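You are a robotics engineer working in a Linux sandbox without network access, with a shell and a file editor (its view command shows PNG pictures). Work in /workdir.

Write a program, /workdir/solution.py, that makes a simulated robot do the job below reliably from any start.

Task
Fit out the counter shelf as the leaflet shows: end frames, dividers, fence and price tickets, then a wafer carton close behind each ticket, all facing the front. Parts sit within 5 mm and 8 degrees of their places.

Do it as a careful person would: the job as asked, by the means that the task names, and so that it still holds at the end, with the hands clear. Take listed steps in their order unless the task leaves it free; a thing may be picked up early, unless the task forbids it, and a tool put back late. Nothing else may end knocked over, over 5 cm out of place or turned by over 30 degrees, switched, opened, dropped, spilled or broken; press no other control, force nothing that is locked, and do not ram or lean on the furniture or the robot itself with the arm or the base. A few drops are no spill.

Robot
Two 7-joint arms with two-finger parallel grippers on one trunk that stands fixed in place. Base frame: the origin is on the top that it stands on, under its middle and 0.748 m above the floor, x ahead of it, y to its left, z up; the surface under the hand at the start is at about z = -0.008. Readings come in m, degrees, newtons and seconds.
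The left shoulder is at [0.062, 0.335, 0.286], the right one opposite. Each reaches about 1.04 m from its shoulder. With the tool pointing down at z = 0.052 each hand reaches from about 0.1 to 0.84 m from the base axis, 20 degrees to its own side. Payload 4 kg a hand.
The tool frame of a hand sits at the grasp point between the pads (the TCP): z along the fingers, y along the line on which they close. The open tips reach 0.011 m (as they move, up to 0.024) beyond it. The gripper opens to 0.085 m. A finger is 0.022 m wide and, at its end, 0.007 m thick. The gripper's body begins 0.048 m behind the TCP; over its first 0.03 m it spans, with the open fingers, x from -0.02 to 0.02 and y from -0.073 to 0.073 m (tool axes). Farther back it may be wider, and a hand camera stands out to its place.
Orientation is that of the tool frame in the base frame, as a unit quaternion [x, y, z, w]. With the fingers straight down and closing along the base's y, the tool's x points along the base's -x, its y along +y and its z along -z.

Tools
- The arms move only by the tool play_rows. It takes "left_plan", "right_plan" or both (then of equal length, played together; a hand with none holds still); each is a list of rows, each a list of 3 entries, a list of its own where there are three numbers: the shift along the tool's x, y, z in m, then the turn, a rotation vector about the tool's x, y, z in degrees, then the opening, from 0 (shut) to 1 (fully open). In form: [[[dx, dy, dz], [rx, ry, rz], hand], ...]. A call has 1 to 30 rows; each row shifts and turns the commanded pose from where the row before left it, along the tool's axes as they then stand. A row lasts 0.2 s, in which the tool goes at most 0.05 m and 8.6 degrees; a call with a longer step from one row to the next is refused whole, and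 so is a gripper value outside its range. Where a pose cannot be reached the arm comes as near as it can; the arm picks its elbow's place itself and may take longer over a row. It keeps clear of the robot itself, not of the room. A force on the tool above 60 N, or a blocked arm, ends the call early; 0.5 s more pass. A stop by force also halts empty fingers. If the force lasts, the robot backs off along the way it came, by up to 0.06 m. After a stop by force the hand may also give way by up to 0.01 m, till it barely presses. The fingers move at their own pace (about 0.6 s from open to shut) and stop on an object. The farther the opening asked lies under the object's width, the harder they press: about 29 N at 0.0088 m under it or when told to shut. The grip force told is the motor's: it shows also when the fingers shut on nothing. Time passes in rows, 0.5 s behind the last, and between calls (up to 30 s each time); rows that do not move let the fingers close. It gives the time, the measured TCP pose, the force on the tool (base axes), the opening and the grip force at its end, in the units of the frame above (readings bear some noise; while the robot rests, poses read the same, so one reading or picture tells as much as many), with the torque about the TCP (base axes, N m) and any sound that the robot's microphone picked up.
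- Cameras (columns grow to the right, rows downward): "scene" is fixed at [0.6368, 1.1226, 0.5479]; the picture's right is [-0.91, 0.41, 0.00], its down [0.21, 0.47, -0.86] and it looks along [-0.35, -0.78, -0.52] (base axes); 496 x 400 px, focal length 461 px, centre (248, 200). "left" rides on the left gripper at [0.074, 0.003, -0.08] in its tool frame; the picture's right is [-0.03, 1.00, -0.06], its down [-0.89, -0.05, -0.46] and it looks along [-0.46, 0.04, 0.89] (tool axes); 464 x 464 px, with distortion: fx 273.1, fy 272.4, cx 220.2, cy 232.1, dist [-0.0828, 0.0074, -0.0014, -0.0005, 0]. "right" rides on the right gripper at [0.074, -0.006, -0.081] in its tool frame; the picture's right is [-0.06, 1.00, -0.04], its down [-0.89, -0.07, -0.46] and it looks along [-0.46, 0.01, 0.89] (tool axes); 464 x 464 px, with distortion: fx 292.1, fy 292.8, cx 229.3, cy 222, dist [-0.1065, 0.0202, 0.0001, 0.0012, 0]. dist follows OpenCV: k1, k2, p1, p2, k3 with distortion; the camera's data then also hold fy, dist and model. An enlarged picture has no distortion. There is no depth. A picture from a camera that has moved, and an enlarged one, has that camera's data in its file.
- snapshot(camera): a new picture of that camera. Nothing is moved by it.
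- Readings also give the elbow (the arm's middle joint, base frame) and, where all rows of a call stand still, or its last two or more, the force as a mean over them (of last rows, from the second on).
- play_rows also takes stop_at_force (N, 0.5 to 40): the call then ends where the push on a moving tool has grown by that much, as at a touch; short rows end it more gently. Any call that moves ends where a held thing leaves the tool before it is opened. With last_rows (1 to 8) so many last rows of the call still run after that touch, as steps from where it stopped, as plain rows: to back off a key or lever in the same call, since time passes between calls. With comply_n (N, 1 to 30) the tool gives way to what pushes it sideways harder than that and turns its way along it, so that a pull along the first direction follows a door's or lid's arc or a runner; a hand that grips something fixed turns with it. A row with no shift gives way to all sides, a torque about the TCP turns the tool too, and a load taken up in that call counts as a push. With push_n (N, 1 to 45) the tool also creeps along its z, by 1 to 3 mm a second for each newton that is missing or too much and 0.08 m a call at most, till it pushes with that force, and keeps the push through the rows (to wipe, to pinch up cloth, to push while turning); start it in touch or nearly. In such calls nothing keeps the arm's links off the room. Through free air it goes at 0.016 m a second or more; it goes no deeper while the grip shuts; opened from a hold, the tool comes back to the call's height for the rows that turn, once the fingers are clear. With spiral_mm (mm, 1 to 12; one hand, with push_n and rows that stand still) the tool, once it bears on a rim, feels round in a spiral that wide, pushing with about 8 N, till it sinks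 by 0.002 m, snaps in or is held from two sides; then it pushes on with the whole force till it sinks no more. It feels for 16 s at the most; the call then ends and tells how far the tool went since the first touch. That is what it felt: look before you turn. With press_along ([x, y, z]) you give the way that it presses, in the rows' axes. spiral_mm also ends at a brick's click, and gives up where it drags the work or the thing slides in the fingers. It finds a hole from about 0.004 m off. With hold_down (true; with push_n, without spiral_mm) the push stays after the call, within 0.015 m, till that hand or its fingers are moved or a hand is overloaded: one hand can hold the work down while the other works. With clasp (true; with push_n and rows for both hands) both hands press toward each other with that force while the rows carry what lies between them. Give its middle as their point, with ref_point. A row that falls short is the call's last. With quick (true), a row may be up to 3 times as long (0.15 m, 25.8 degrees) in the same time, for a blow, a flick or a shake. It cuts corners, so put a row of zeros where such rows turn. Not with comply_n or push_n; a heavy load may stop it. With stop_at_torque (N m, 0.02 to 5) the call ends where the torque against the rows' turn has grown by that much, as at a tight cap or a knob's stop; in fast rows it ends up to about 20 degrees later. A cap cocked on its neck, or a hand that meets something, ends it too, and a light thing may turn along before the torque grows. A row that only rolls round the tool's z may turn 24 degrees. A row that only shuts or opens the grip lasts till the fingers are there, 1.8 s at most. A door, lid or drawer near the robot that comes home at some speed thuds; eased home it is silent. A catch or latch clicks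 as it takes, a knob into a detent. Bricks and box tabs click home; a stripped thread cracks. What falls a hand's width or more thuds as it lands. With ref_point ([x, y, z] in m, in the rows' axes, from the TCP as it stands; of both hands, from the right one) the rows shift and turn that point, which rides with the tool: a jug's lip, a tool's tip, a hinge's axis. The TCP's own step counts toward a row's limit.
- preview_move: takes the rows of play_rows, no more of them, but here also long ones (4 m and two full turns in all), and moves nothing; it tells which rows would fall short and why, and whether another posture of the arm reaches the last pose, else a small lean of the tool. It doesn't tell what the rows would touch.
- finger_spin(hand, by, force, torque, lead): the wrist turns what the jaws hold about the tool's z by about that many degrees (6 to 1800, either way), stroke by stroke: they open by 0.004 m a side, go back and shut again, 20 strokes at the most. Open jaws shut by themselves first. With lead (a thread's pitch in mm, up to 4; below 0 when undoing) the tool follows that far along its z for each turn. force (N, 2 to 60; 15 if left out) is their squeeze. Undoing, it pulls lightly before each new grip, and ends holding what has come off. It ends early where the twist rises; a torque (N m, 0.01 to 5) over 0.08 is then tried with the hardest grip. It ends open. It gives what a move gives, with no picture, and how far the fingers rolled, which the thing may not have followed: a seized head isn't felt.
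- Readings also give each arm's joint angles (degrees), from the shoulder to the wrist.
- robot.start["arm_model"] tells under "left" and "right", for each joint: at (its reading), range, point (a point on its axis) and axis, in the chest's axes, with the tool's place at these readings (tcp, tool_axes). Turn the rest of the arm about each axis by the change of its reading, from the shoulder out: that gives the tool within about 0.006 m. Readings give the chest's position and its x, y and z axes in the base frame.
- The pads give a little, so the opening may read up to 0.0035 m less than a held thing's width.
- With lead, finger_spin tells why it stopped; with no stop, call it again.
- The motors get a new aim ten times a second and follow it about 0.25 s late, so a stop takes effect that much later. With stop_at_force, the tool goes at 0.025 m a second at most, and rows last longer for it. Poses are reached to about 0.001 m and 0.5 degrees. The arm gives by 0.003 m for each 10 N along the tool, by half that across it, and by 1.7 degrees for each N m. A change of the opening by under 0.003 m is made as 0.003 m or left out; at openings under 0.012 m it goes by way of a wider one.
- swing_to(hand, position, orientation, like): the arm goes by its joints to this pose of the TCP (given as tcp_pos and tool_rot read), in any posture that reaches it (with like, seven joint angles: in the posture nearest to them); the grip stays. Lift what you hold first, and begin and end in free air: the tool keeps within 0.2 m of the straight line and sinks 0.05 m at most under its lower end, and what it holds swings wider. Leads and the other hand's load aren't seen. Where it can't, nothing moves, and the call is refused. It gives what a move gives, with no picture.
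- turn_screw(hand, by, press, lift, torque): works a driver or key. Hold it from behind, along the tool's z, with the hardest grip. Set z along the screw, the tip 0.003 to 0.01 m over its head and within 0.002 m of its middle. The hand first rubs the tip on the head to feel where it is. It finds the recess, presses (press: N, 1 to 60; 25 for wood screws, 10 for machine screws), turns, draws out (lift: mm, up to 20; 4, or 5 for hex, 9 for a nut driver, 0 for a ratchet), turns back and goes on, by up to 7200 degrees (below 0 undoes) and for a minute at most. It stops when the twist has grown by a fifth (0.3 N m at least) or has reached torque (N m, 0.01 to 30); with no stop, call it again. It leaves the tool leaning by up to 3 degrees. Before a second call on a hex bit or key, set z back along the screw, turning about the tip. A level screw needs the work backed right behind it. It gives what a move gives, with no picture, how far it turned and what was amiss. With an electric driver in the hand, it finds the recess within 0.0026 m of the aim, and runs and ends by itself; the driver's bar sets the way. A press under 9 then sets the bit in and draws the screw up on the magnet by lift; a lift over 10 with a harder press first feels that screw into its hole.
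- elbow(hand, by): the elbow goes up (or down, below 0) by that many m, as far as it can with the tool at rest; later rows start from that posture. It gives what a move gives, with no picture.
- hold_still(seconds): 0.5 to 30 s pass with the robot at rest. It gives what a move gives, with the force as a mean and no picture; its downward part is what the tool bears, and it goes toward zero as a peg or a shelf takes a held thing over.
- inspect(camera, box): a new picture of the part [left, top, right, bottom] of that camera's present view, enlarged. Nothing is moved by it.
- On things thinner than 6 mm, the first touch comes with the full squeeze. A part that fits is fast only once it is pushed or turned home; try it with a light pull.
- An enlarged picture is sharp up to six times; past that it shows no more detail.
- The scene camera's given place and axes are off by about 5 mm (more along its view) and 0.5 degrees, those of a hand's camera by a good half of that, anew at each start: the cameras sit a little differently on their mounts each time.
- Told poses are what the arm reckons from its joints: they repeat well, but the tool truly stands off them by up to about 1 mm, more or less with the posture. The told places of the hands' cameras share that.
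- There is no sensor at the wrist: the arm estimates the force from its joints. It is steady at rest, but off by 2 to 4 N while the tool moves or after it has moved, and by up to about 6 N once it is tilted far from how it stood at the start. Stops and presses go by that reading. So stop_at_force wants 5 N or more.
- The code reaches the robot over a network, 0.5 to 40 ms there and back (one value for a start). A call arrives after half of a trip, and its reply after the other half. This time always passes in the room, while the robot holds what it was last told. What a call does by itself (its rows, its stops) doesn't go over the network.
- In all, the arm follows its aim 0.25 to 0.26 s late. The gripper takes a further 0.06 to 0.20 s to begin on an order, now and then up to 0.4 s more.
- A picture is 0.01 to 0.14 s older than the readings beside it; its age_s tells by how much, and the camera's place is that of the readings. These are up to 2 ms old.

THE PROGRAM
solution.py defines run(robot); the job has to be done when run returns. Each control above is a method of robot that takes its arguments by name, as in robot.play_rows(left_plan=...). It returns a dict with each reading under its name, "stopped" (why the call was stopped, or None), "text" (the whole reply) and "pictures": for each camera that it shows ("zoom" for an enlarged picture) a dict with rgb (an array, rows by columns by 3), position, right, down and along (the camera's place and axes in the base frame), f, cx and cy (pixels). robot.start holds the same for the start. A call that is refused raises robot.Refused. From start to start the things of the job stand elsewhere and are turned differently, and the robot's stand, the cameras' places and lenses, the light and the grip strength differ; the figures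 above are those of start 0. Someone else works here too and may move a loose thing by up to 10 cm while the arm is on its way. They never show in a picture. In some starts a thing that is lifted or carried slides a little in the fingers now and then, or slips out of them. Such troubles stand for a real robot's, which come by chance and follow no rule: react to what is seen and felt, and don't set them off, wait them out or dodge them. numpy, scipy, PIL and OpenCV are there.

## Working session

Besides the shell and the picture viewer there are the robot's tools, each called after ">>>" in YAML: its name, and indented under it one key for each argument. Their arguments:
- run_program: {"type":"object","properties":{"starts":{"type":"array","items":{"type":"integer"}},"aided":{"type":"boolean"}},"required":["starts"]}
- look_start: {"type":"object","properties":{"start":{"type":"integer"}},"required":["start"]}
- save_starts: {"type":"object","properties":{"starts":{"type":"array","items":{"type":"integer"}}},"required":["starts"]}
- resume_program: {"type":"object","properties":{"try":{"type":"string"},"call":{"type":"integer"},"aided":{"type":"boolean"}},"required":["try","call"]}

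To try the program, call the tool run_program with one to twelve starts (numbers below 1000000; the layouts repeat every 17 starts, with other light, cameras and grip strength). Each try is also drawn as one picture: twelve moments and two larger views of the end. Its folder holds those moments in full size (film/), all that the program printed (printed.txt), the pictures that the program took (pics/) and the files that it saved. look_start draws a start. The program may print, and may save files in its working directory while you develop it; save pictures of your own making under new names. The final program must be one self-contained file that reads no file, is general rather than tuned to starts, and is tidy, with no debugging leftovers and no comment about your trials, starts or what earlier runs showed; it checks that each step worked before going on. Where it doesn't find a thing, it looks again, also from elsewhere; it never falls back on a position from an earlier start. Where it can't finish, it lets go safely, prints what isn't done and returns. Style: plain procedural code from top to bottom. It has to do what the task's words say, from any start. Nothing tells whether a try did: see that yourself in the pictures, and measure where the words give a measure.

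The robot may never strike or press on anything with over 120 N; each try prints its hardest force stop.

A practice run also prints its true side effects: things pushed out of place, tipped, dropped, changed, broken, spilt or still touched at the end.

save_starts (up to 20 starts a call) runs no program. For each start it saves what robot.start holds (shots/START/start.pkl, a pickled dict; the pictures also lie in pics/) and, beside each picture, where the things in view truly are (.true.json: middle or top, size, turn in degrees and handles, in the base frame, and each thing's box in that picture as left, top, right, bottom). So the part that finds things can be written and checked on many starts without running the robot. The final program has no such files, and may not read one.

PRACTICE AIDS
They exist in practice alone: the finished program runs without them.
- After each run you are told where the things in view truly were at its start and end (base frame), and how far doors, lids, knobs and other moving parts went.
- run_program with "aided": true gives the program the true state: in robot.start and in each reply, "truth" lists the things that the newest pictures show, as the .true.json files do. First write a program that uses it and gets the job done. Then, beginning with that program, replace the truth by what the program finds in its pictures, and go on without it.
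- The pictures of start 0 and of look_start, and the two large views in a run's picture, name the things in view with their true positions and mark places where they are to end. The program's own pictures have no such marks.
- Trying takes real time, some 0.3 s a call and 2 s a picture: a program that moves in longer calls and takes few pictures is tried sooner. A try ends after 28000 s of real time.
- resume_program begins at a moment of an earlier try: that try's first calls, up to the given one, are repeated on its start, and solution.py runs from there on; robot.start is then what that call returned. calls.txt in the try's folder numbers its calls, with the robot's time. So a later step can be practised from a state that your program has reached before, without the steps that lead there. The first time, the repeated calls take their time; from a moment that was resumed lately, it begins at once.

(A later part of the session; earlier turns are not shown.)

```bash
cd /workdir; ls; wc -l src/*.py; cat src/p1_base.py src/p2_shapes.py
```

```text
geo0.py
lib0.py
mont.py
off.py
pics
runs
shots
solution.py
src
start0
tmp
   29 src/dev.py
  127 src/p1_base.py
  170 src/p2_shapes.py
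  351 src/p3_vision.py
  238 src/p4_motion.py
   50 src/p6_survey.py
   35 src/x1.py
   55 src/x2.py
   67 src/x3.py
   82 src/x4.py
   11 src/x5.py
 1215 total
"""Fit out the counter shelf in the leaflet's order: end frames, dividers, tickets, fence, cartons.

Lengths are in metres and angles in degrees. A pose is a 4 x 4 matrix in the base frame. The frame
of a part has its origin under the middle of its foot, x along it, -y to its front and z up.
"""
import functools
import itertools

import cv2
import numpy as np
from scipy.ndimage import gaussian_filter1d, map_coordinates, maximum_filter, maximum_filter1d
from scipy.optimize import least_squares
from scipy.spatial import cKDTree
from scipy.spatial.transform import Rotation

# The kit at its nominal size; the true size is measured on the shelf. The shelf's origin lies on
# the counter under its middle front socket.
COLOURS = ("red", "yellow", "green", "purple")  # left to right, as on the leaflet
LANES = (-0.117, -0.039, 0.039, 0.117)
RAILS = (-0.156, -0.078, 0.0, 0.078, 0.156)
SOCKETS = np.array([(x, y, 0.05) for y in (0.0, 0.1) for x in RAILS]
                   + [(-0.148, -0.024, 0.05), (0.148, -0.024, 0.05)])
RIM_INNER, RIM_OUTER = 0.0044, 0.0068
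SIZE = {"end frame": (0.104, 0.004, 0.102), "divider": (0.104, 0.004, 0.062),
        "fence": (0.3, 0.004, 0.059), "ticket": (0.06, 0.003, 0.05), "carton": (0.06, 0.03, 0.125)}
BARS = {"end frame": (0.026, 0.0555, 0.085), "divider": (0.026, 0.045), "fence": (0.026, 0.042)}
SUPPLY_FLOOR, SUPPLY_TOP = 0.004, 0.019

# The robot.
HANDS = ("left", "right")
OTHER = {"left": "right", "right": "left"}
SHOULDER = {"left": np.array([0.06, 0.33, 0.286]), "right": np.array([0.06, -0.33, 0.286])}
UPPER_ARM, FOREARM, WRIST_BEHIND_TCP = 0.4208, 0.3143, 0.3095
FULL_OPENING = 0.085
PARKING = {"left": (0.42, 0.56, 0.33, 40), "right": (0.25, -0.06, 0.34, 60)}
HUBS = {"left": ((0.38, 0.3), (0.32, 0.18), (0.4, 0.48)), "right": ((0.22, 0.15), (0.27, 0.02))}

UP = np.array([0.0, 0.0, 1.0])
world = {}
chance = np.random.default_rng(0)


class Trouble(Exception):
    """A step did not work out."""


# ---------------------------------------------------------------- geometry

def shift(x=0.0, y=0.0, z=0.0):
    pose = np.eye(4)
    pose[:3, 3] = x, y, z
    return pose


def turn(axis, degrees):
    i, j = {"x": (1, 2), "y": (2, 0), "z": (0, 1)}[axis]
    c, s = np.cos(np.radians(degrees)), np.sin(np.radians(degrees))
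    pose = np.eye(4)
    pose[i, i], pose[i, j], pose[j, i], pose[j, j] = c, -s, s, c
    return pose


def nudge(six):
    """The pose made of a shift and a rotation vector (in radians)."""
    pose = shift(*six[:3])
    pose[:3, :3] = cv2.Rodrigues(np.array(six[3:6], float))[0]
    return pose


def about(pivot, change):
    """A change given in the pivot's frame, as it acts in the frame that the pivot is given in."""
    return pivot @ change @ inverse(pivot)


def inverse(pose):
    return np.linalg.inv(pose)


def carry(pose, points):
    return np.asarray(points, float) @ pose[:3, :3].T + pose[:3, 3]


def rotation_vector(pose):
    return np.degrees(Rotation.from_matrix(pose[:3, :3]).as_rotvec())


def yaw_of(pose):
    return np.degrees(np.arctan2(pose[1, 0], pose[0, 0]))


def wrapped(degrees):
    return (degrees + 180) % 360 - 180


def length(vectors):
    return np.linalg.norm(vectors, axis=-1)


def unit(vectors):
    return vectors / np.maximum(length(vectors), 1e-12)[..., None]


def scaled(x=0.0, y=0.0, z=0.0):
    """A shift given in the kit's nominal measures."""
    return shift(*world["scale"] * np.array([x, y, z]))


def size_of(kind):
    return world["scale"] * np.array(SIZE[kind])


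def corners(size, floor=0.0):
    """The corners of a box that stands on its frame's origin, from the height floor up."""
    return np.array([(x * size[0], y * size[1], z)
                     for z in (floor, size[2]) for x in (-0.5, 0.5) for y in (-0.5, 0.5)])


def hand_pose(x, y, z, heading, tilt=0.0, lean=0.0):
    """Fingers down, the camera's side toward heading; tilt leans the wrist to that side."""
    return shift(x, y, z) @ turn("z", heading) @ turn("x", 180 + lean) @ turn("y", -tilt)


def hand_numbers(pose):
    """The arguments of hand_pose that give this pose."""
    heading = np.arctan2(pose[0, 1], -pose[1, 1])
    tilt = np.arctan2(-pose[2, 0], -pose[2, 2])
    return np.r_[pose[:3, 3], np.degrees([heading, tilt, np.arcsin(-pose[2, 1])])]


# ---------------------------------------------------------------- shapes
# A prism is given by its two end faces. A solid is a prism given by ten outward planes.

def brick(x, y, z):
    return np.array([[(x[0], y[0], h), (x[1], y[0], h), (x[1], y[1], h), (x[0], y[1], h)] for h in z])


def rod(a, b, radius):
    along = unit(np.subtract(b, a))
    across = unit(np.cross(along, (0, 1, 0) if abs(along[1]) < 0.9 else UP))
    angles = (np.arange(8)[:, None] + 0.5) * np.pi / 4
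    ring = 1.05 * radius * (np.cos(angles) * across + np.sin(angles) * np.cross(along, across))
    return np.array([ring + a, ring + b])


def solids_of(prisms):
    solids = []
    for prism in prisms:
        axis = prism[1, 0] - prism[0, 0]
        normals = unit(np.vstack([np.cross(np.roll(prism[0], 1, 0) - prism[0], axis), axis, axis]))
        planes = np.column_stack([normals, -(normals * np.vstack([prism[0], prism[:, 0]])).sum(1)])
        planes *= -np.sign(planes @ np.r_[prism.mean((0, 1)), 1])[:, None]
        solids.append(planes[np.arange(10) % len(planes)])
    return np.reshape(solids, (-1, 10, 4))


def beads(a, b, pitch):
    """Evenly spread points from a to b, at most a pitch apart."""
    return np.linspace(a, b, int(np.ceil(length(np.subtract(b, a)).max() / pitch)) + 1)


def skin_of(prism, pitch):
    """Points all over a prism's surface."""
    face = prism[0]
    rings = [np.vstack([beads(a, b, pitch)[1:] for a, b in zip(ring, np.roll(ring, 1, 0))])
             for ring in beads(face, 0.9 * face.mean(0) + 0.1 * face, 2 * pitch)]
    axis = prism[1, 0] - face[0]
    return np.vstack([*beads(rings[0], rings[0] + axis, pitch), *rings[1:], *(ring + axis for ring in rings[1:])])


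def distances(points, solids):
    """How far each point (columns) lies outside each solid (rows)."""
    planes = solids.transpose(1, 0, 2).reshape(-1, 4).astype(np.float32)
    heights = planes[:, :3] @ points.T.astype(np.float32) + planes[:, 3:]
    return heights.reshape(10, len(solids), len(points)).max(0)


def gap(points, solids):
    """The least distance between the points and the solids, as far as it is under 5 cm."""
    near = distances(points[::12], solids).min(1) < 0.09
    return distances(points, solids[near]).min(initial=0.05)


def screened(eye, points, solids, beyond=-0.004):
    """Whether a solid cuts the line of sight to each point, up to so far beyond it."""
    rays = points - eye
    height = (solids @ np.r_[eye, 1]).T[..., None].astype(np.float32)
    slope = (solids[..., :3].transpose(1, 0, 2) @ unit(rays).T).astype(np.float32) + 1e-9
    crossing = -height / slope
    enter = np.where(slope < 0, crossing, 0).max(0)
    leave = np.where(slope > 0, crossing, np.inf).min(0)
    return (enter < np.minimum(leave, length(rays) + beyond)).any(0)


def tip_reach(opening):
    """How far the finger tips stand beyond the TCP at this opening."""
    return np.sqrt(0.0572 ** 2 - (opening / 2 - 0.005) ** 2) - 0.033


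def hand_prisms(opening):
    """The hand in the tool frame, from the fingers back to the wrist."""
    pad, tip = opening / 2, tip_reach(opening)
    knuckle_y = np.interp(opening, (0, 0.0425), (0.0625, 0.069))
    knuckle_z = np.interp(opening, (0, FULL_OPENING), (-0.066, -0.088))
    finger = [(pad, tip), (pad + 0.007, tip), (pad + 0.012, tip - 0.009),
              (pad + 0.013, tip - 0.038), (pad, tip - 0.038)]
    link = [(pad, tip - 0.038), (pad + 0.015, tip - 0.038), (0.02, -0.08), (0.006, -0.08)]
    knuckle = [(pad + 0.013, tip - 0.038), (pad + 0.029, tip - 0.043), (knuckle_y, knuckle_z + 0.003),
               (knuckle_y, knuckle_z - 0.007), (0.035, -0.095), (0.02, -0.08)]
    prisms = [np.array([[(x, side * y, z) for y, z in outline] for x in (-half, half)])
              for outline, half in ((finger, 0.011), (link, 0.0195), (knuckle, 0.0135))
              for side in (-1, 1)]
    return prisms + [brick((-0.016, 0.016), (-0.042, 0.042), (-0.048, -0.095)),
                     brick((-0.053, -0.03), (-0.018, 0.018), (-0.08, -0.12)),
                     brick((0.064, 0.098), (-0.02, 0.02), (-0.076, -0.115)),
                     brick((0.03, 0.08), (-0.046, 0.046), (-0.138, -0.168)),
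                     rod((0, 0, -0.095), (0, 0, -0.35), 0.039)]


@functools.lru_cache(maxsize=None)
def hand_body(opening):
    """The hand's solids and points on its surface, in the tool frame."""
    prisms = hand_prisms(opening)
    pitches = [0.004] * 2 + [0.008] * 4 + [0.012] * 4 + [0.02]
    return solids_of(prisms), np.vstack([skin_of(*pair) for pair in zip(prisms, pitches)])


def wires_of(kind):
    """The straight pieces of a wire part: their ends and radius."""
    half, top, bend = SIZE[kind][0] / 2 - 0.002, SIZE[kind][2] - 0.002, 0.0085
    side = [(half, 0.002), (half, top - bend), (half - 0.29 * bend, top - 0.29 * bend), (half - bend, top)]
    hoop = side + [(-x, z) for x, z in side[::-1]]
    pieces = [(a, b, 0.002) for a, b in zip(hoop, hoop[1:])]
    pieces += [((-half, z), (half, z), 0.0017) for z in BARS[kind]]
    if kind == "fence":
        pieces += [((x, BARS[kind][0]), (x, top), 0.001) for x in np.linspace(-half, half, 9)[1:-1]]
    scale = world["scale"]
    return [(scale * np.array([a[0], 0, a[1]]), scale * np.array([b[0], 0, b[1]]), scale * radius)
            for a, b, radius in pieces]


@functools.lru_cache(maxsize=None)
def part_body(kind):
    """A part's solids and points all over it, in its own frame."""
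    if kind in BARS:
        wires = wires_of(kind)
        return solids_of([rod(*wire) for wire in wires]), np.vstack([beads(a, b, 0.004) for a, b, _ in wires])
    x, y, z = size_of(kind)
    prism = brick((-x / 2, x / 2), (-y / 2, y / 2), (0, z))
    return solids_of([prism]), skin_of(prism, 0.006)


def pose_of(part):
    return tool_pose(part["hand"]) @ inverse(part["grasp"]) if part["hand"] else part["pose"]


def middle_of(kind, pose):
    return pose @ shift(z=size_of(kind)[2] / 2)


def shelf_solids():
    prisms = [brick((-0.168, 0.168), (-0.048, 0.124), (0, 0.028)),
              brick((-0.154, 0.154), (-0.06, -0.048), (0, 0.03)),
              brick((-0.166, 0.166), (0.116, 0.124), (0, 0.154))]
    prisms += [rod(socket * (1, 1, 0), socket - (0, 0, 0.002), RIM_OUTER) for socket in SOCKETS]
    return solids_of([world["scale"] * prism for prism in prisms]) @ inverse(world["shelf"])


def scenery(without=None):
    """The solids of all that stands still. Tops are taken a little low, since finger tips may touch them."""
    robot = [rod(SHOULDER[hand] * (1, 1, 0), SHOULDER[hand] + 0.05 * UP, 0.052) for hand in HANDS]
    robot += [rod((0, 0, -0.01), (0, 0, 0.08), 0.05), rod((-0.08, 0, 0.115), (0.06, 0, 0.115), 0.025),
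              rod((0, 0, 0.1), (-0.136, 0, 0.647), 0.025)]
    solids = [solids_of([brick((-2, 2), (-2, 2), (-1, world["counter"] - 0.002))] + robot + world["supplies"])]
    if world["shelf"] is not None:
        solids.append(shelf_solids())
    return np.vstack(solids + [part_body(part["kind"])[0] @ inverse(part["pose"]) for part in world["parts"]
                               if part is not without and not part["hand"] and not part["lost"]])


def back_room():
    """The room behind the shelf that belongs to the leaflet and to the wall."""
    wall = solids_of([brick((0.46, 1), (-2, 2), (-1, 2))]) @ turn("z", 45)
    if world["shelf"] is None:
        return wall
    slope = np.array([[(x, y, z) for y, z in ((0.17, 0), (0.35, 0.27), (0.6, 0.27), (0.6, 0))] for x in (-0.35, 0.4)])
    return np.vstack([wall, solids_of([slope]) @ inverse(world["shelf"])])


def wrist_of(pose):
    return pose[:3, 3] - WRIST_BEHIND_TCP * pose[:3, 2]


def arm_solids(hand):
    """The arm and its hand as they stand now."""
    pose, elbow = tool_pose(hand), np.array(world["readings"][hand + "_elbow"])
    links = solids_of([rod(SHOULDER[hand], elbow, 0.05), rod(elbow, wrist_of(pose), 0.05)])
    return np.vstack([links, hand_body(round(grip_width(hand), 3))[0] @ inverse(pose)])
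```

```bash
cd /workdir; cat src/p3_vision.py
```

```text
# ---------------------------------------------------------------- pictures

def view_from(picture, hand):
    told = np.eye(4)
    told[:3] = np.column_stack([picture[key] for key in ("right", "down", "along", "position")])
    return {"rgb": picture["rgb"], "hand": hand, "told": told, "maps": {},
            "focal": np.array([picture["f"], picture.get("fy", picture["f"])]),
            "centre": np.array([picture["cx"], picture["cy"]]) - 0.5,
            "dist": picture.get("dist"),
            "hands": [(tool_pose(h), grip_width(h)) for h in HANDS],
            "other arm": arm_solids(OTHER[hand])}


def camera_pose(view):
    return view["told"] @ world["mount error"][view["hand"]]


def project(view, points):
    """Pixel places (column, row) of points given in the base frame."""
    local = carry(inverse(camera_pose(view)), points)
    flat = local[..., :2] / np.maximum(local[..., 2:], 1e-3)
    if view["dist"] is not None:
        k1, k2, p1, p2, k3 = view["dist"]
        x, y = np.moveaxis(np.clip(flat, -1.6, 1.6), -1, 0)
        r2 = np.minimum(x * x + y * y, 2.5)
        flat = flat * (1 + r2 * (k1 + r2 * (k2 + r2 * k3)))[..., None] + np.stack(
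            [2 * p1 * x * y + p2 * (r2 + 2 * x * x), 2 * p2 * x * y + p1 * (r2 + 2 * y * y)], -1)
    return flat * view["focal"] + view["centre"]


def lens_at(hand, pose):
    """What is needed to project into this hand's camera with the tool at this pose."""
    return dict(world["lens"][hand], told=pose @ world["mount"][hand])


def look(hand, points=None):
    """A picture from this hand's camera, enlarged round the points if there are any."""
    if points is not None:
        side = world["lens"][hand]["rgb"].shape[0]
        pixels = np.clip(project(lens_at(hand, tool_pose(hand)), points), 0, side)
        half = max(np.ptp(pixels, axis=0).max() / 2 + 14, side / 12)
        if half < 0.42 * side:
            middle = np.clip((pixels.min(0) + pixels.max(0)) / 2, half, side - half)
            box = [int(round(v)) for v in (*(middle - half), *(middle + half))]
            return view_from(world["robot"].inspect(camera=hand, box=box)["pictures"]["zoom"], hand)
    return view_from(world["robot"].snapshot(camera=hand)["pictures"][hand], hand)


def sample(image, pixels):
    return map_coordinates(image, [pixels[..., 1], pixels[..., 0]], order=1, mode="nearest")


def hidden_by_hands(view):
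    mask = np.zeros(view["rgb"].shape[:2], np.uint8)
    for pose, opening in view["hands"]:
        for prism in hand_prisms(opening):
            points = carry(pose, prism.reshape(-1, 3))
            if carry(inverse(camera_pose(view)), points)[:, 2].min() > 0.004:
                pixels = np.round(np.clip(project(view, points), -2e4, 2e4) * 8).astype(np.int32)
                cv2.fillConvexPoly(mask, cv2.convexHull(pixels), 1, shift=3)
    mask = cv2.dilate(mask, np.ones((3, 3), np.uint8), iterations=5)
    mask[:2] = mask[-2:] = mask[:, :2] = mask[:, -2:] = 1
    return mask


def picture_map(view, name):
    """One figure for each pixel: whether a hand hides it, how bright or dark it is, or how like a colour."""
    if name not in view["maps"]:
        r, g, b = np.moveaxis(view["rgb"] / world["cast"][view["hand"]], -1, 0)
        strongest = np.maximum(np.maximum(r, g), b) + 15
        if name == "hidden":
            image = hidden_by_hands(view)
        elif name == "bright":
            image = (r + g + b) / 3
        elif name == "dark":
            image = -0.5 * np.log(strongest)
        else:
            excess = {"red": r - g - np.abs(g - b) / 2, "yellow": np.minimum(r, g) - b,
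                      "green": g - np.maximum(r, b), "purple": 1.3 * (np.minimum(b, 1.5 * r) - g)}[name]
            image = np.maximum(excess / strongest, 0)
        view["maps"][name] = image.astype(np.float32)
    return view["maps"][name]


def flatten(view, name, middle, half, step):
    """A map of the picture laid onto the level square round middle; columns along x, rows along y."""
    ticks = np.arange(-round(half / step), round(half / step) + 1) * step
    x, y = np.meshgrid(ticks, ticks)
    points = np.stack([x, y, 0 * x], -1) + middle
    return sample(picture_map(view, name), project(view, points)), points


def looked_at(view, height):
    """Where the middle of the picture's free part meets a level plane."""
    camera = camera_pose(view)
    ray = camera[:3, :3] @ np.r_[(np.array([0.5, 0.4]) * view["rgb"].shape[0] - view["centre"]) / view["focal"], 1]
    return camera[:3, 3] + ray * (height - camera[2, 3]) / ray[2]


# ---------------------------------------------------------------- finding the shelf

def rim_likeness(image, step):
    """How much each place of a flattened picture looks like the bright rim of a socket."""
    inner, outer = world["scale"] * RIM_INNER, world["scale"] * RIM_OUTER
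    ticks = np.arange(-round(0.009 / step), round(0.009 / step) + 1) * step
    radius = np.hypot(*np.meshgrid(ticks, ticks))
    disc = (radius < outer + 0.002).astype(np.float32)
    disc /= disc.sum()
    rim = np.clip((radius - inner) / 0.001 + 0.5, 0, 1) * np.clip((outer - radius) / 0.001 + 0.5, 0, 1)
    rim -= (rim * disc).sum()
    spread = cv2.filter2D(image ** 2, -1, disc) - cv2.filter2D(image, -1, disc) ** 2
    return cv2.filter2D(image, -1, rim * disc) / np.sqrt((np.abs(spread) + 9) * (rim ** 2 * disc).sum())


def guess_shelf(view):
    """Pose and scale of the shelf from the pattern of its sockets in one picture, or None."""
    height = world["counter"] + SOCKETS[0, 2] * world["scale"]
    image, points = flatten(view, "bright", looked_at(view, height), 0.36, 0.001)
    likeness = rim_likeness(image, 0.001)
    peaks = (likeness == maximum_filter(likeness, 11)) & (likeness > 0.35)
    rims = (points[peaks] @ (1, 1j, 0))[np.argsort(-likeness[peaks])[:60]]
    pattern = SOCKETS @ (1, 1j, 0)
    most, best = 8, None
    for a, b in itertools.permutations(rims, 2):
        factor = (b - a) / (pattern[2] - pattern[0])
        if 0.82 < abs(factor) < 1.18:
            for first in (0, 1, 2, 5, 6, 7):
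                gaps = np.abs((a + factor * (pattern - pattern[first]))[:, None] - rims)
                hit = gaps.min(1) < 0.005
                if hit.sum() > most and hit[10:].any():
                    most, best = hit.sum(), np.polyfit(pattern[hit], rims[gaps.argmin(1)[hit]], 1)
    if best is None:
        return None
    factor, origin = best
    return shift(origin.real, origin.imag, world["counter"]) @ turn("z", np.angle(factor, deg=True)), abs(factor)


def find_rims(view, search):
    """The numbers and pixel places of the sockets seen within search of where they should be."""
    angles = np.linspace(0, 2 * np.pi, 48, endpoint=False)
    spokes = np.column_stack([np.cos(angles), np.sin(angles), 0 * angles])
    numbers, pixels = [], []
    for number, middle in enumerate(carry(world["shelf"], world["scale"] * SOCKETS)):
        if sample(picture_map(view, "hidden"), project(view, middle + 0.008 * spokes)).any():
            continue
        image, points = flatten(view, "bright", middle, search + 0.009, 0.0003)
        likeness = rim_likeness(image, 0.0003)[30:-30, 30:-30]
        if likeness.max() < 0.55:
            continue
        middle = points[30:-30, 30:-30].reshape(-1, 3)[likeness.argmax()]
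        offset = 0
        for radius, sign in ((RIM_INNER, 1), (RIM_OUTER, -1)):
            radii = radius * world["scale"] + np.linspace(-0.001, 0.001, 41)
            profiles = sample(picture_map(view, "bright"), project(view, middle + radii[:, None, None] * spokes))
            slopes = sign * gaussian_filter1d(profiles, 5, axis=0, order=1, mode="nearest")
            offset = offset + radii[slopes.argmax(0)] @ spokes / len(spokes)
        numbers.append(number)
        pixels.append(project(view, middle + offset))
    return np.array(numbers, int), np.reshape(pixels, (-1, 2))


def rim_misses(view, numbers, pixels, shelf):
    """How far, in millimetres, the sighted sockets lie from those of a shelf at this pose."""
    points = carry(shelf, world["scale"] * SOCKETS[numbers])
    distance = length(points - view["told"][:3, 3])[:, None]
    return (1000 * (project(view, points) - pixels) * distance / view["focal"]).ravel()


def calibrate(hand, views, measure_kit):
    """Fit the camera's seat on its mount together with the shelf's pose. Returns the mean miss in mm.

    The arm's own error at each picture is fitted as well, and held small.
    """
    stiffness = np.r_[[20] * 3, [12] * 3, [0] * 5 if measure_kit else [50, 50, 120, 30, 1e4],
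                      np.tile([170] * 3 + [50] * 3, len(views))]
    for search in (0.011, 0.003):
        sightings = [(view, *find_rims(view, search)) for view in views]
        if sum(len(numbers) >= 4 for _, numbers, _ in sightings) < 4:
            return np.inf
        shelf, scale = world["shelf"], world["scale"]

        def misses(x):
            world["mount error"][hand] = nudge(x)
            world["shelf"] = shelf @ nudge([*x[6:9], 0, 0, x[9]])
            world["scale"] = scale + x[10]
            return np.concatenate([stiffness * x] + [
                rim_misses(*sighting, world["shelf"] @ nudge(arm_error))
                for sighting, arm_error in zip(sightings, x[11:].reshape(-1, 6))])

        best = least_squares(misses, np.zeros(len(stiffness)), loss="soft_l1", f_scale=0.2, x_scale=1e-3).x
        miss = np.abs(misses(best)).mean()
    return miss


# ---------------------------------------------------------------- finding the parts

def outline(kind, eye):
    """Points of a part's outline as seen from the eye, and the outward direction at each; all in its frame."""
    points, outward = [], []
    if kind in BARS:
        for a, b, radius in wires_of(kind):
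            spine = beads(a, b, 0.004)
            across = unit(np.cross(b - a, spine - eye))
            points += [spine + radius * across, spine - radius * across]
            outward += [across, -across]
    else:
        box = corners(size_of(kind))
        for i, j in itertools.combinations(range(8), 2):
            if i ^ j in (1, 2, 4):
                edge = beads(box[i], box[j], 0.002)[1:-1]
                across = unit(np.cross(box[j] - box[i], edge - eye))
                points.append(edge)
                outward.append(across * np.sign(((edge - box.mean(0)) * across).sum(1))[:, None])
    points, outward = np.vstack(points), np.vstack(outward)
    margin = 0.001 if kind in BARS else 0.0001
    free = ~screened(eye, points + margin * outward, part_body(kind)[0], beyond=1)
    return points[free], outward[free]


def edge_profiles(part, pose, view, solids, offsets):
    """The visible outline in the base frame, how much like the part's edge the picture is at these
    offsets across it, and the share of the outline that is visible."""
    eye = camera_pose(view)[:3, 3]
    points, outward = outline(part["kind"], carry(inverse(pose), eye))
    points, outward = carry(pose, points), outward @ pose[:3, :3].T
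    seen = sample(picture_map(view, "hidden"), project(view, points)) == 0
    seen &= ~screened(eye, points, np.vstack([solids, view["other arm"]]))
    points, outward = points[seen], outward[seen]
    pixels = project(view, points[:, None] + outward[:, None] * offsets[:, None])
    blur = max(0.7 * length(pose[:3, 3] - eye) / view["focal"][0], 0.0003) / (offsets[1] - offsets[0])
    profiles = sample(picture_map(view, part["colour"]), pixels)
    drop = np.maximum(-3 * blur * gaussian_filter1d(profiles, blur, axis=1, order=1, mode="nearest"), 0)
    likeness = drop / (drop + 0.1)
    likeness[sample(picture_map(view, "hidden"), pixels) > 0] = 0.15
    return points, outward, likeness, seen.mean()


def polish(part, pose, views, leeway, pivot=None, rounds=5):
    """Fit a part's outline to the pictures. The leeway is three shifts and three turns in the pivot's axes.

    Returns the pose, the share of the visible outline that lies on an edge, and the share that is visible.
    """
    pivot = middle_of(part["kind"], pose) if pivot is None else pivot
    leeway = np.r_[leeway[:3], np.radians(leeway[3:])] + 1e-9
    solids = scenery(without=part)
    step, moved = 0.0002, np.zeros(6)
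    offsets = step * np.arange(-110, 111)
    for spread in (*0.5 ** np.arange(rounds), 0):
        now = pivot @ nudge(moved)
        sights = [edge_profiles(part, now @ inverse(pivot) @ pose, view, solids, offsets) for view in views]
        points, outward, likeness = (np.vstack([sight[i] for sight in sights]) for i in range(3))
        if len(points) < 12:
            return pose, 0.0, 0.0
        outward = outward @ now[:3, :3]
        levers = np.hstack([outward, np.cross(carry(inverse(now), points), outward)]) / step
        starts = np.arange(len(points)) * len(offsets)
        best = np.zeros(6)
        for width in spread * 0.6 ** np.arange(5 if spread else 0):
            slack = 0.25 * width * length(levers * leeway).mean()
            widened = gaussian_filter1d(maximum_filter1d(likeness, 1 + 2 * int(slack), axis=1), 0.5 + slack, axis=1)
            trials = best + width * leeway * np.vstack([np.zeros(6), chance.normal(size=(600, 6))])
            places = np.clip(trials @ levers.T + len(offsets) / 2, 0, len(offsets) - 1).astype(int)
            scores = widened.ravel()[places + starts].mean(1) - 0.002 * (((moved + trials) / leeway) ** 2).sum(1)
            best = trials[scores.argmax()]
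        moved += best
    on_edge = likeness[:, np.abs(offsets) < 0.0007].max(1) > 0.4
    return now @ inverse(pivot) @ pose, on_edge.mean(), np.mean([sight[3] for sight in sights])


def stain(view, colour, level):
    """The pixels that may belong to a part of this colour; for wire, the thin dark ones."""
    image = picture_map(view, colour)
    patch = cv2.getStructuringElement(cv2.MORPH_ELLIPSE, (1 + 2 * int(view["focal"][0] / 45),) * 2)
    closed = cv2.morphologyEx(cv2.GaussianBlur(image, (0, 0), 0.7), cv2.MORPH_CLOSE, patch)
    if colour == "dark":
        closed = 2.5 * cv2.morphologyEx(cv2.GaussianBlur(image, (0, 0), 0.7), cv2.MORPH_TOPHAT, patch)
    return cv2.dilate((closed > level).astype(np.uint8), cv2.getStructuringElement(cv2.MORPH_CROSS, (3, 3)))


def carve(part, views, middle, level):
    """The points of free space round middle that have the part's colour in nearly all the pictures."""
    pitch = 0.0025
    ticks = np.arange(-0.24, 0.24, pitch)
    layer = np.stack(np.meshgrid(ticks + middle[0], ticks + middle[1], [world["counter"] + 0.002]), -1).reshape(-1, 3)
    verdicts = [np.where(picture_map(view, "hidden") > 0, 0, 2.0 * stain(view, part["colour"], level) - 1)
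                for view in views]
    solids, cloud = scenery(without=part), []
    for height in np.arange(0, 0.2, pitch):
        points, hits, misses = layer + height * UP, np.zeros(len(layer)), np.zeros(len(layer))
        for view, verdict in zip(views, verdicts):
            columns, rows = np.clip(project(view, points) + 0.5, 0, len(verdict) - 1).astype(int).T
            hits, misses = hits + (verdict[rows, columns] > 0), misses + (verdict[rows, columns] < 0)
            alive = misses <= (len(views) > 4)
            points, hits, misses = points[alive], hits[alive], misses[alive]
        points = points[hits >= 3 + misses]
        cloud.append(points[distances(points, solids).min(0) > 0.0025])
    return np.vstack(cloud)


def nestle(kind, cloud, upright):
    """Different poses at which the part lies within the cloud, the best first."""
    tree, count = cKDTree(cloud), 1000
    model = part_body(kind)[1] - size_of(kind)[2] / 2 * UP
    model = model[chance.choice(len(model), 48, replace=False)]
    middles = cloud[chance.integers(len(cloud), size=count)]
    turns = Rotation.from_quat(chance.normal(size=(count, 4)) * ((0, 0, 1, 1) if upright else 1)).as_matrix()
    if upright:
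        middles[:, 2] = world["counter"] + SUPPLY_FLOOR + size_of(kind)[2] / 2
    free = np.array([1, 1, 0 if upright else 1])
    for radius in np.geomspace(0.03, 0.004, 16):
        points = model @ turns.transpose(0, 2, 1) + middles[:, None]
        misses, nearest = tree.query(points, eps=0.3, distance_upper_bound=3 * radius)
        weights = (1e-9 + 1 / (1 + (misses / radius) ** 2))[..., None]
        weights /= weights.sum(1, keepdims=True)
        targets = points + (cloud[nearest % len(cloud)] - points) * free
        source, target = (weights * points).sum(1), (weights * targets).sum(1)
        overlap = ((targets - target[:, None]) * weights * free).transpose(0, 2, 1) @ ((points - source[:, None]) * free)
        left, _, right = np.linalg.svd(overlap + np.diag(1.0 - free) + 1e-7 * np.eye(3))
        left[:, :, 2] *= np.linalg.det(left @ right)[:, None]
        turns = left @ right @ turns
        middles = (left @ right @ (middles - source)[..., None])[..., 0] + target
    costs = np.clip(misses, 0.002, 0.006).mean(1) + 0.002 * middles[:, 2]
    poses, taken = [], []
    for i in np.argsort(costs)[:300]:
        if all(other.query(points[i])[0].max() > 0.008 for other in taken):
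            pose = shift(*middles[i])
            pose[:3, :3] = turns[i]
            poses.append(pose @ shift(z=-size_of(kind)[2] / 2))
            taken.append(cKDTree(carry(poses[-1], part_body(kind)[1])))
    return poses


def detect(part, views, middle, upright):
    """The pose of a part somewhere round middle, or None. Upright means as it stands in the supply."""
    leeway = (0.004, 0.004, 0.001, 3, 0.3, 4) if upright else (0.005, 0.005, 0.005, 8, 6, 6)
    if part["kind"] == "fence":
        leeway = (*leeway[:4], leeway[4] / 3, leeway[5] / 3)
    best, found = 0.0, None
    for level in (0.42, 0.3, 0.55, 0.2):
        cloud = carve(part, views, middle, level)
        for pose in nestle(part["kind"], cloud, upright)[:5] if len(cloud) > 50 else []:
            pose, match, seen = polish(part, pose, views, leeway, rounds=3)
            inside = distances(carry(pose, part_body(part["kind"])[1]), scenery(without=part)).min(0) < 0.001
            score = match * min(1, 0.6 + seen) - inside.mean()
            if score > best:
                best, found = score, pose
        if best > 0.8:
            break
    return found if best > 0.6 else None
```

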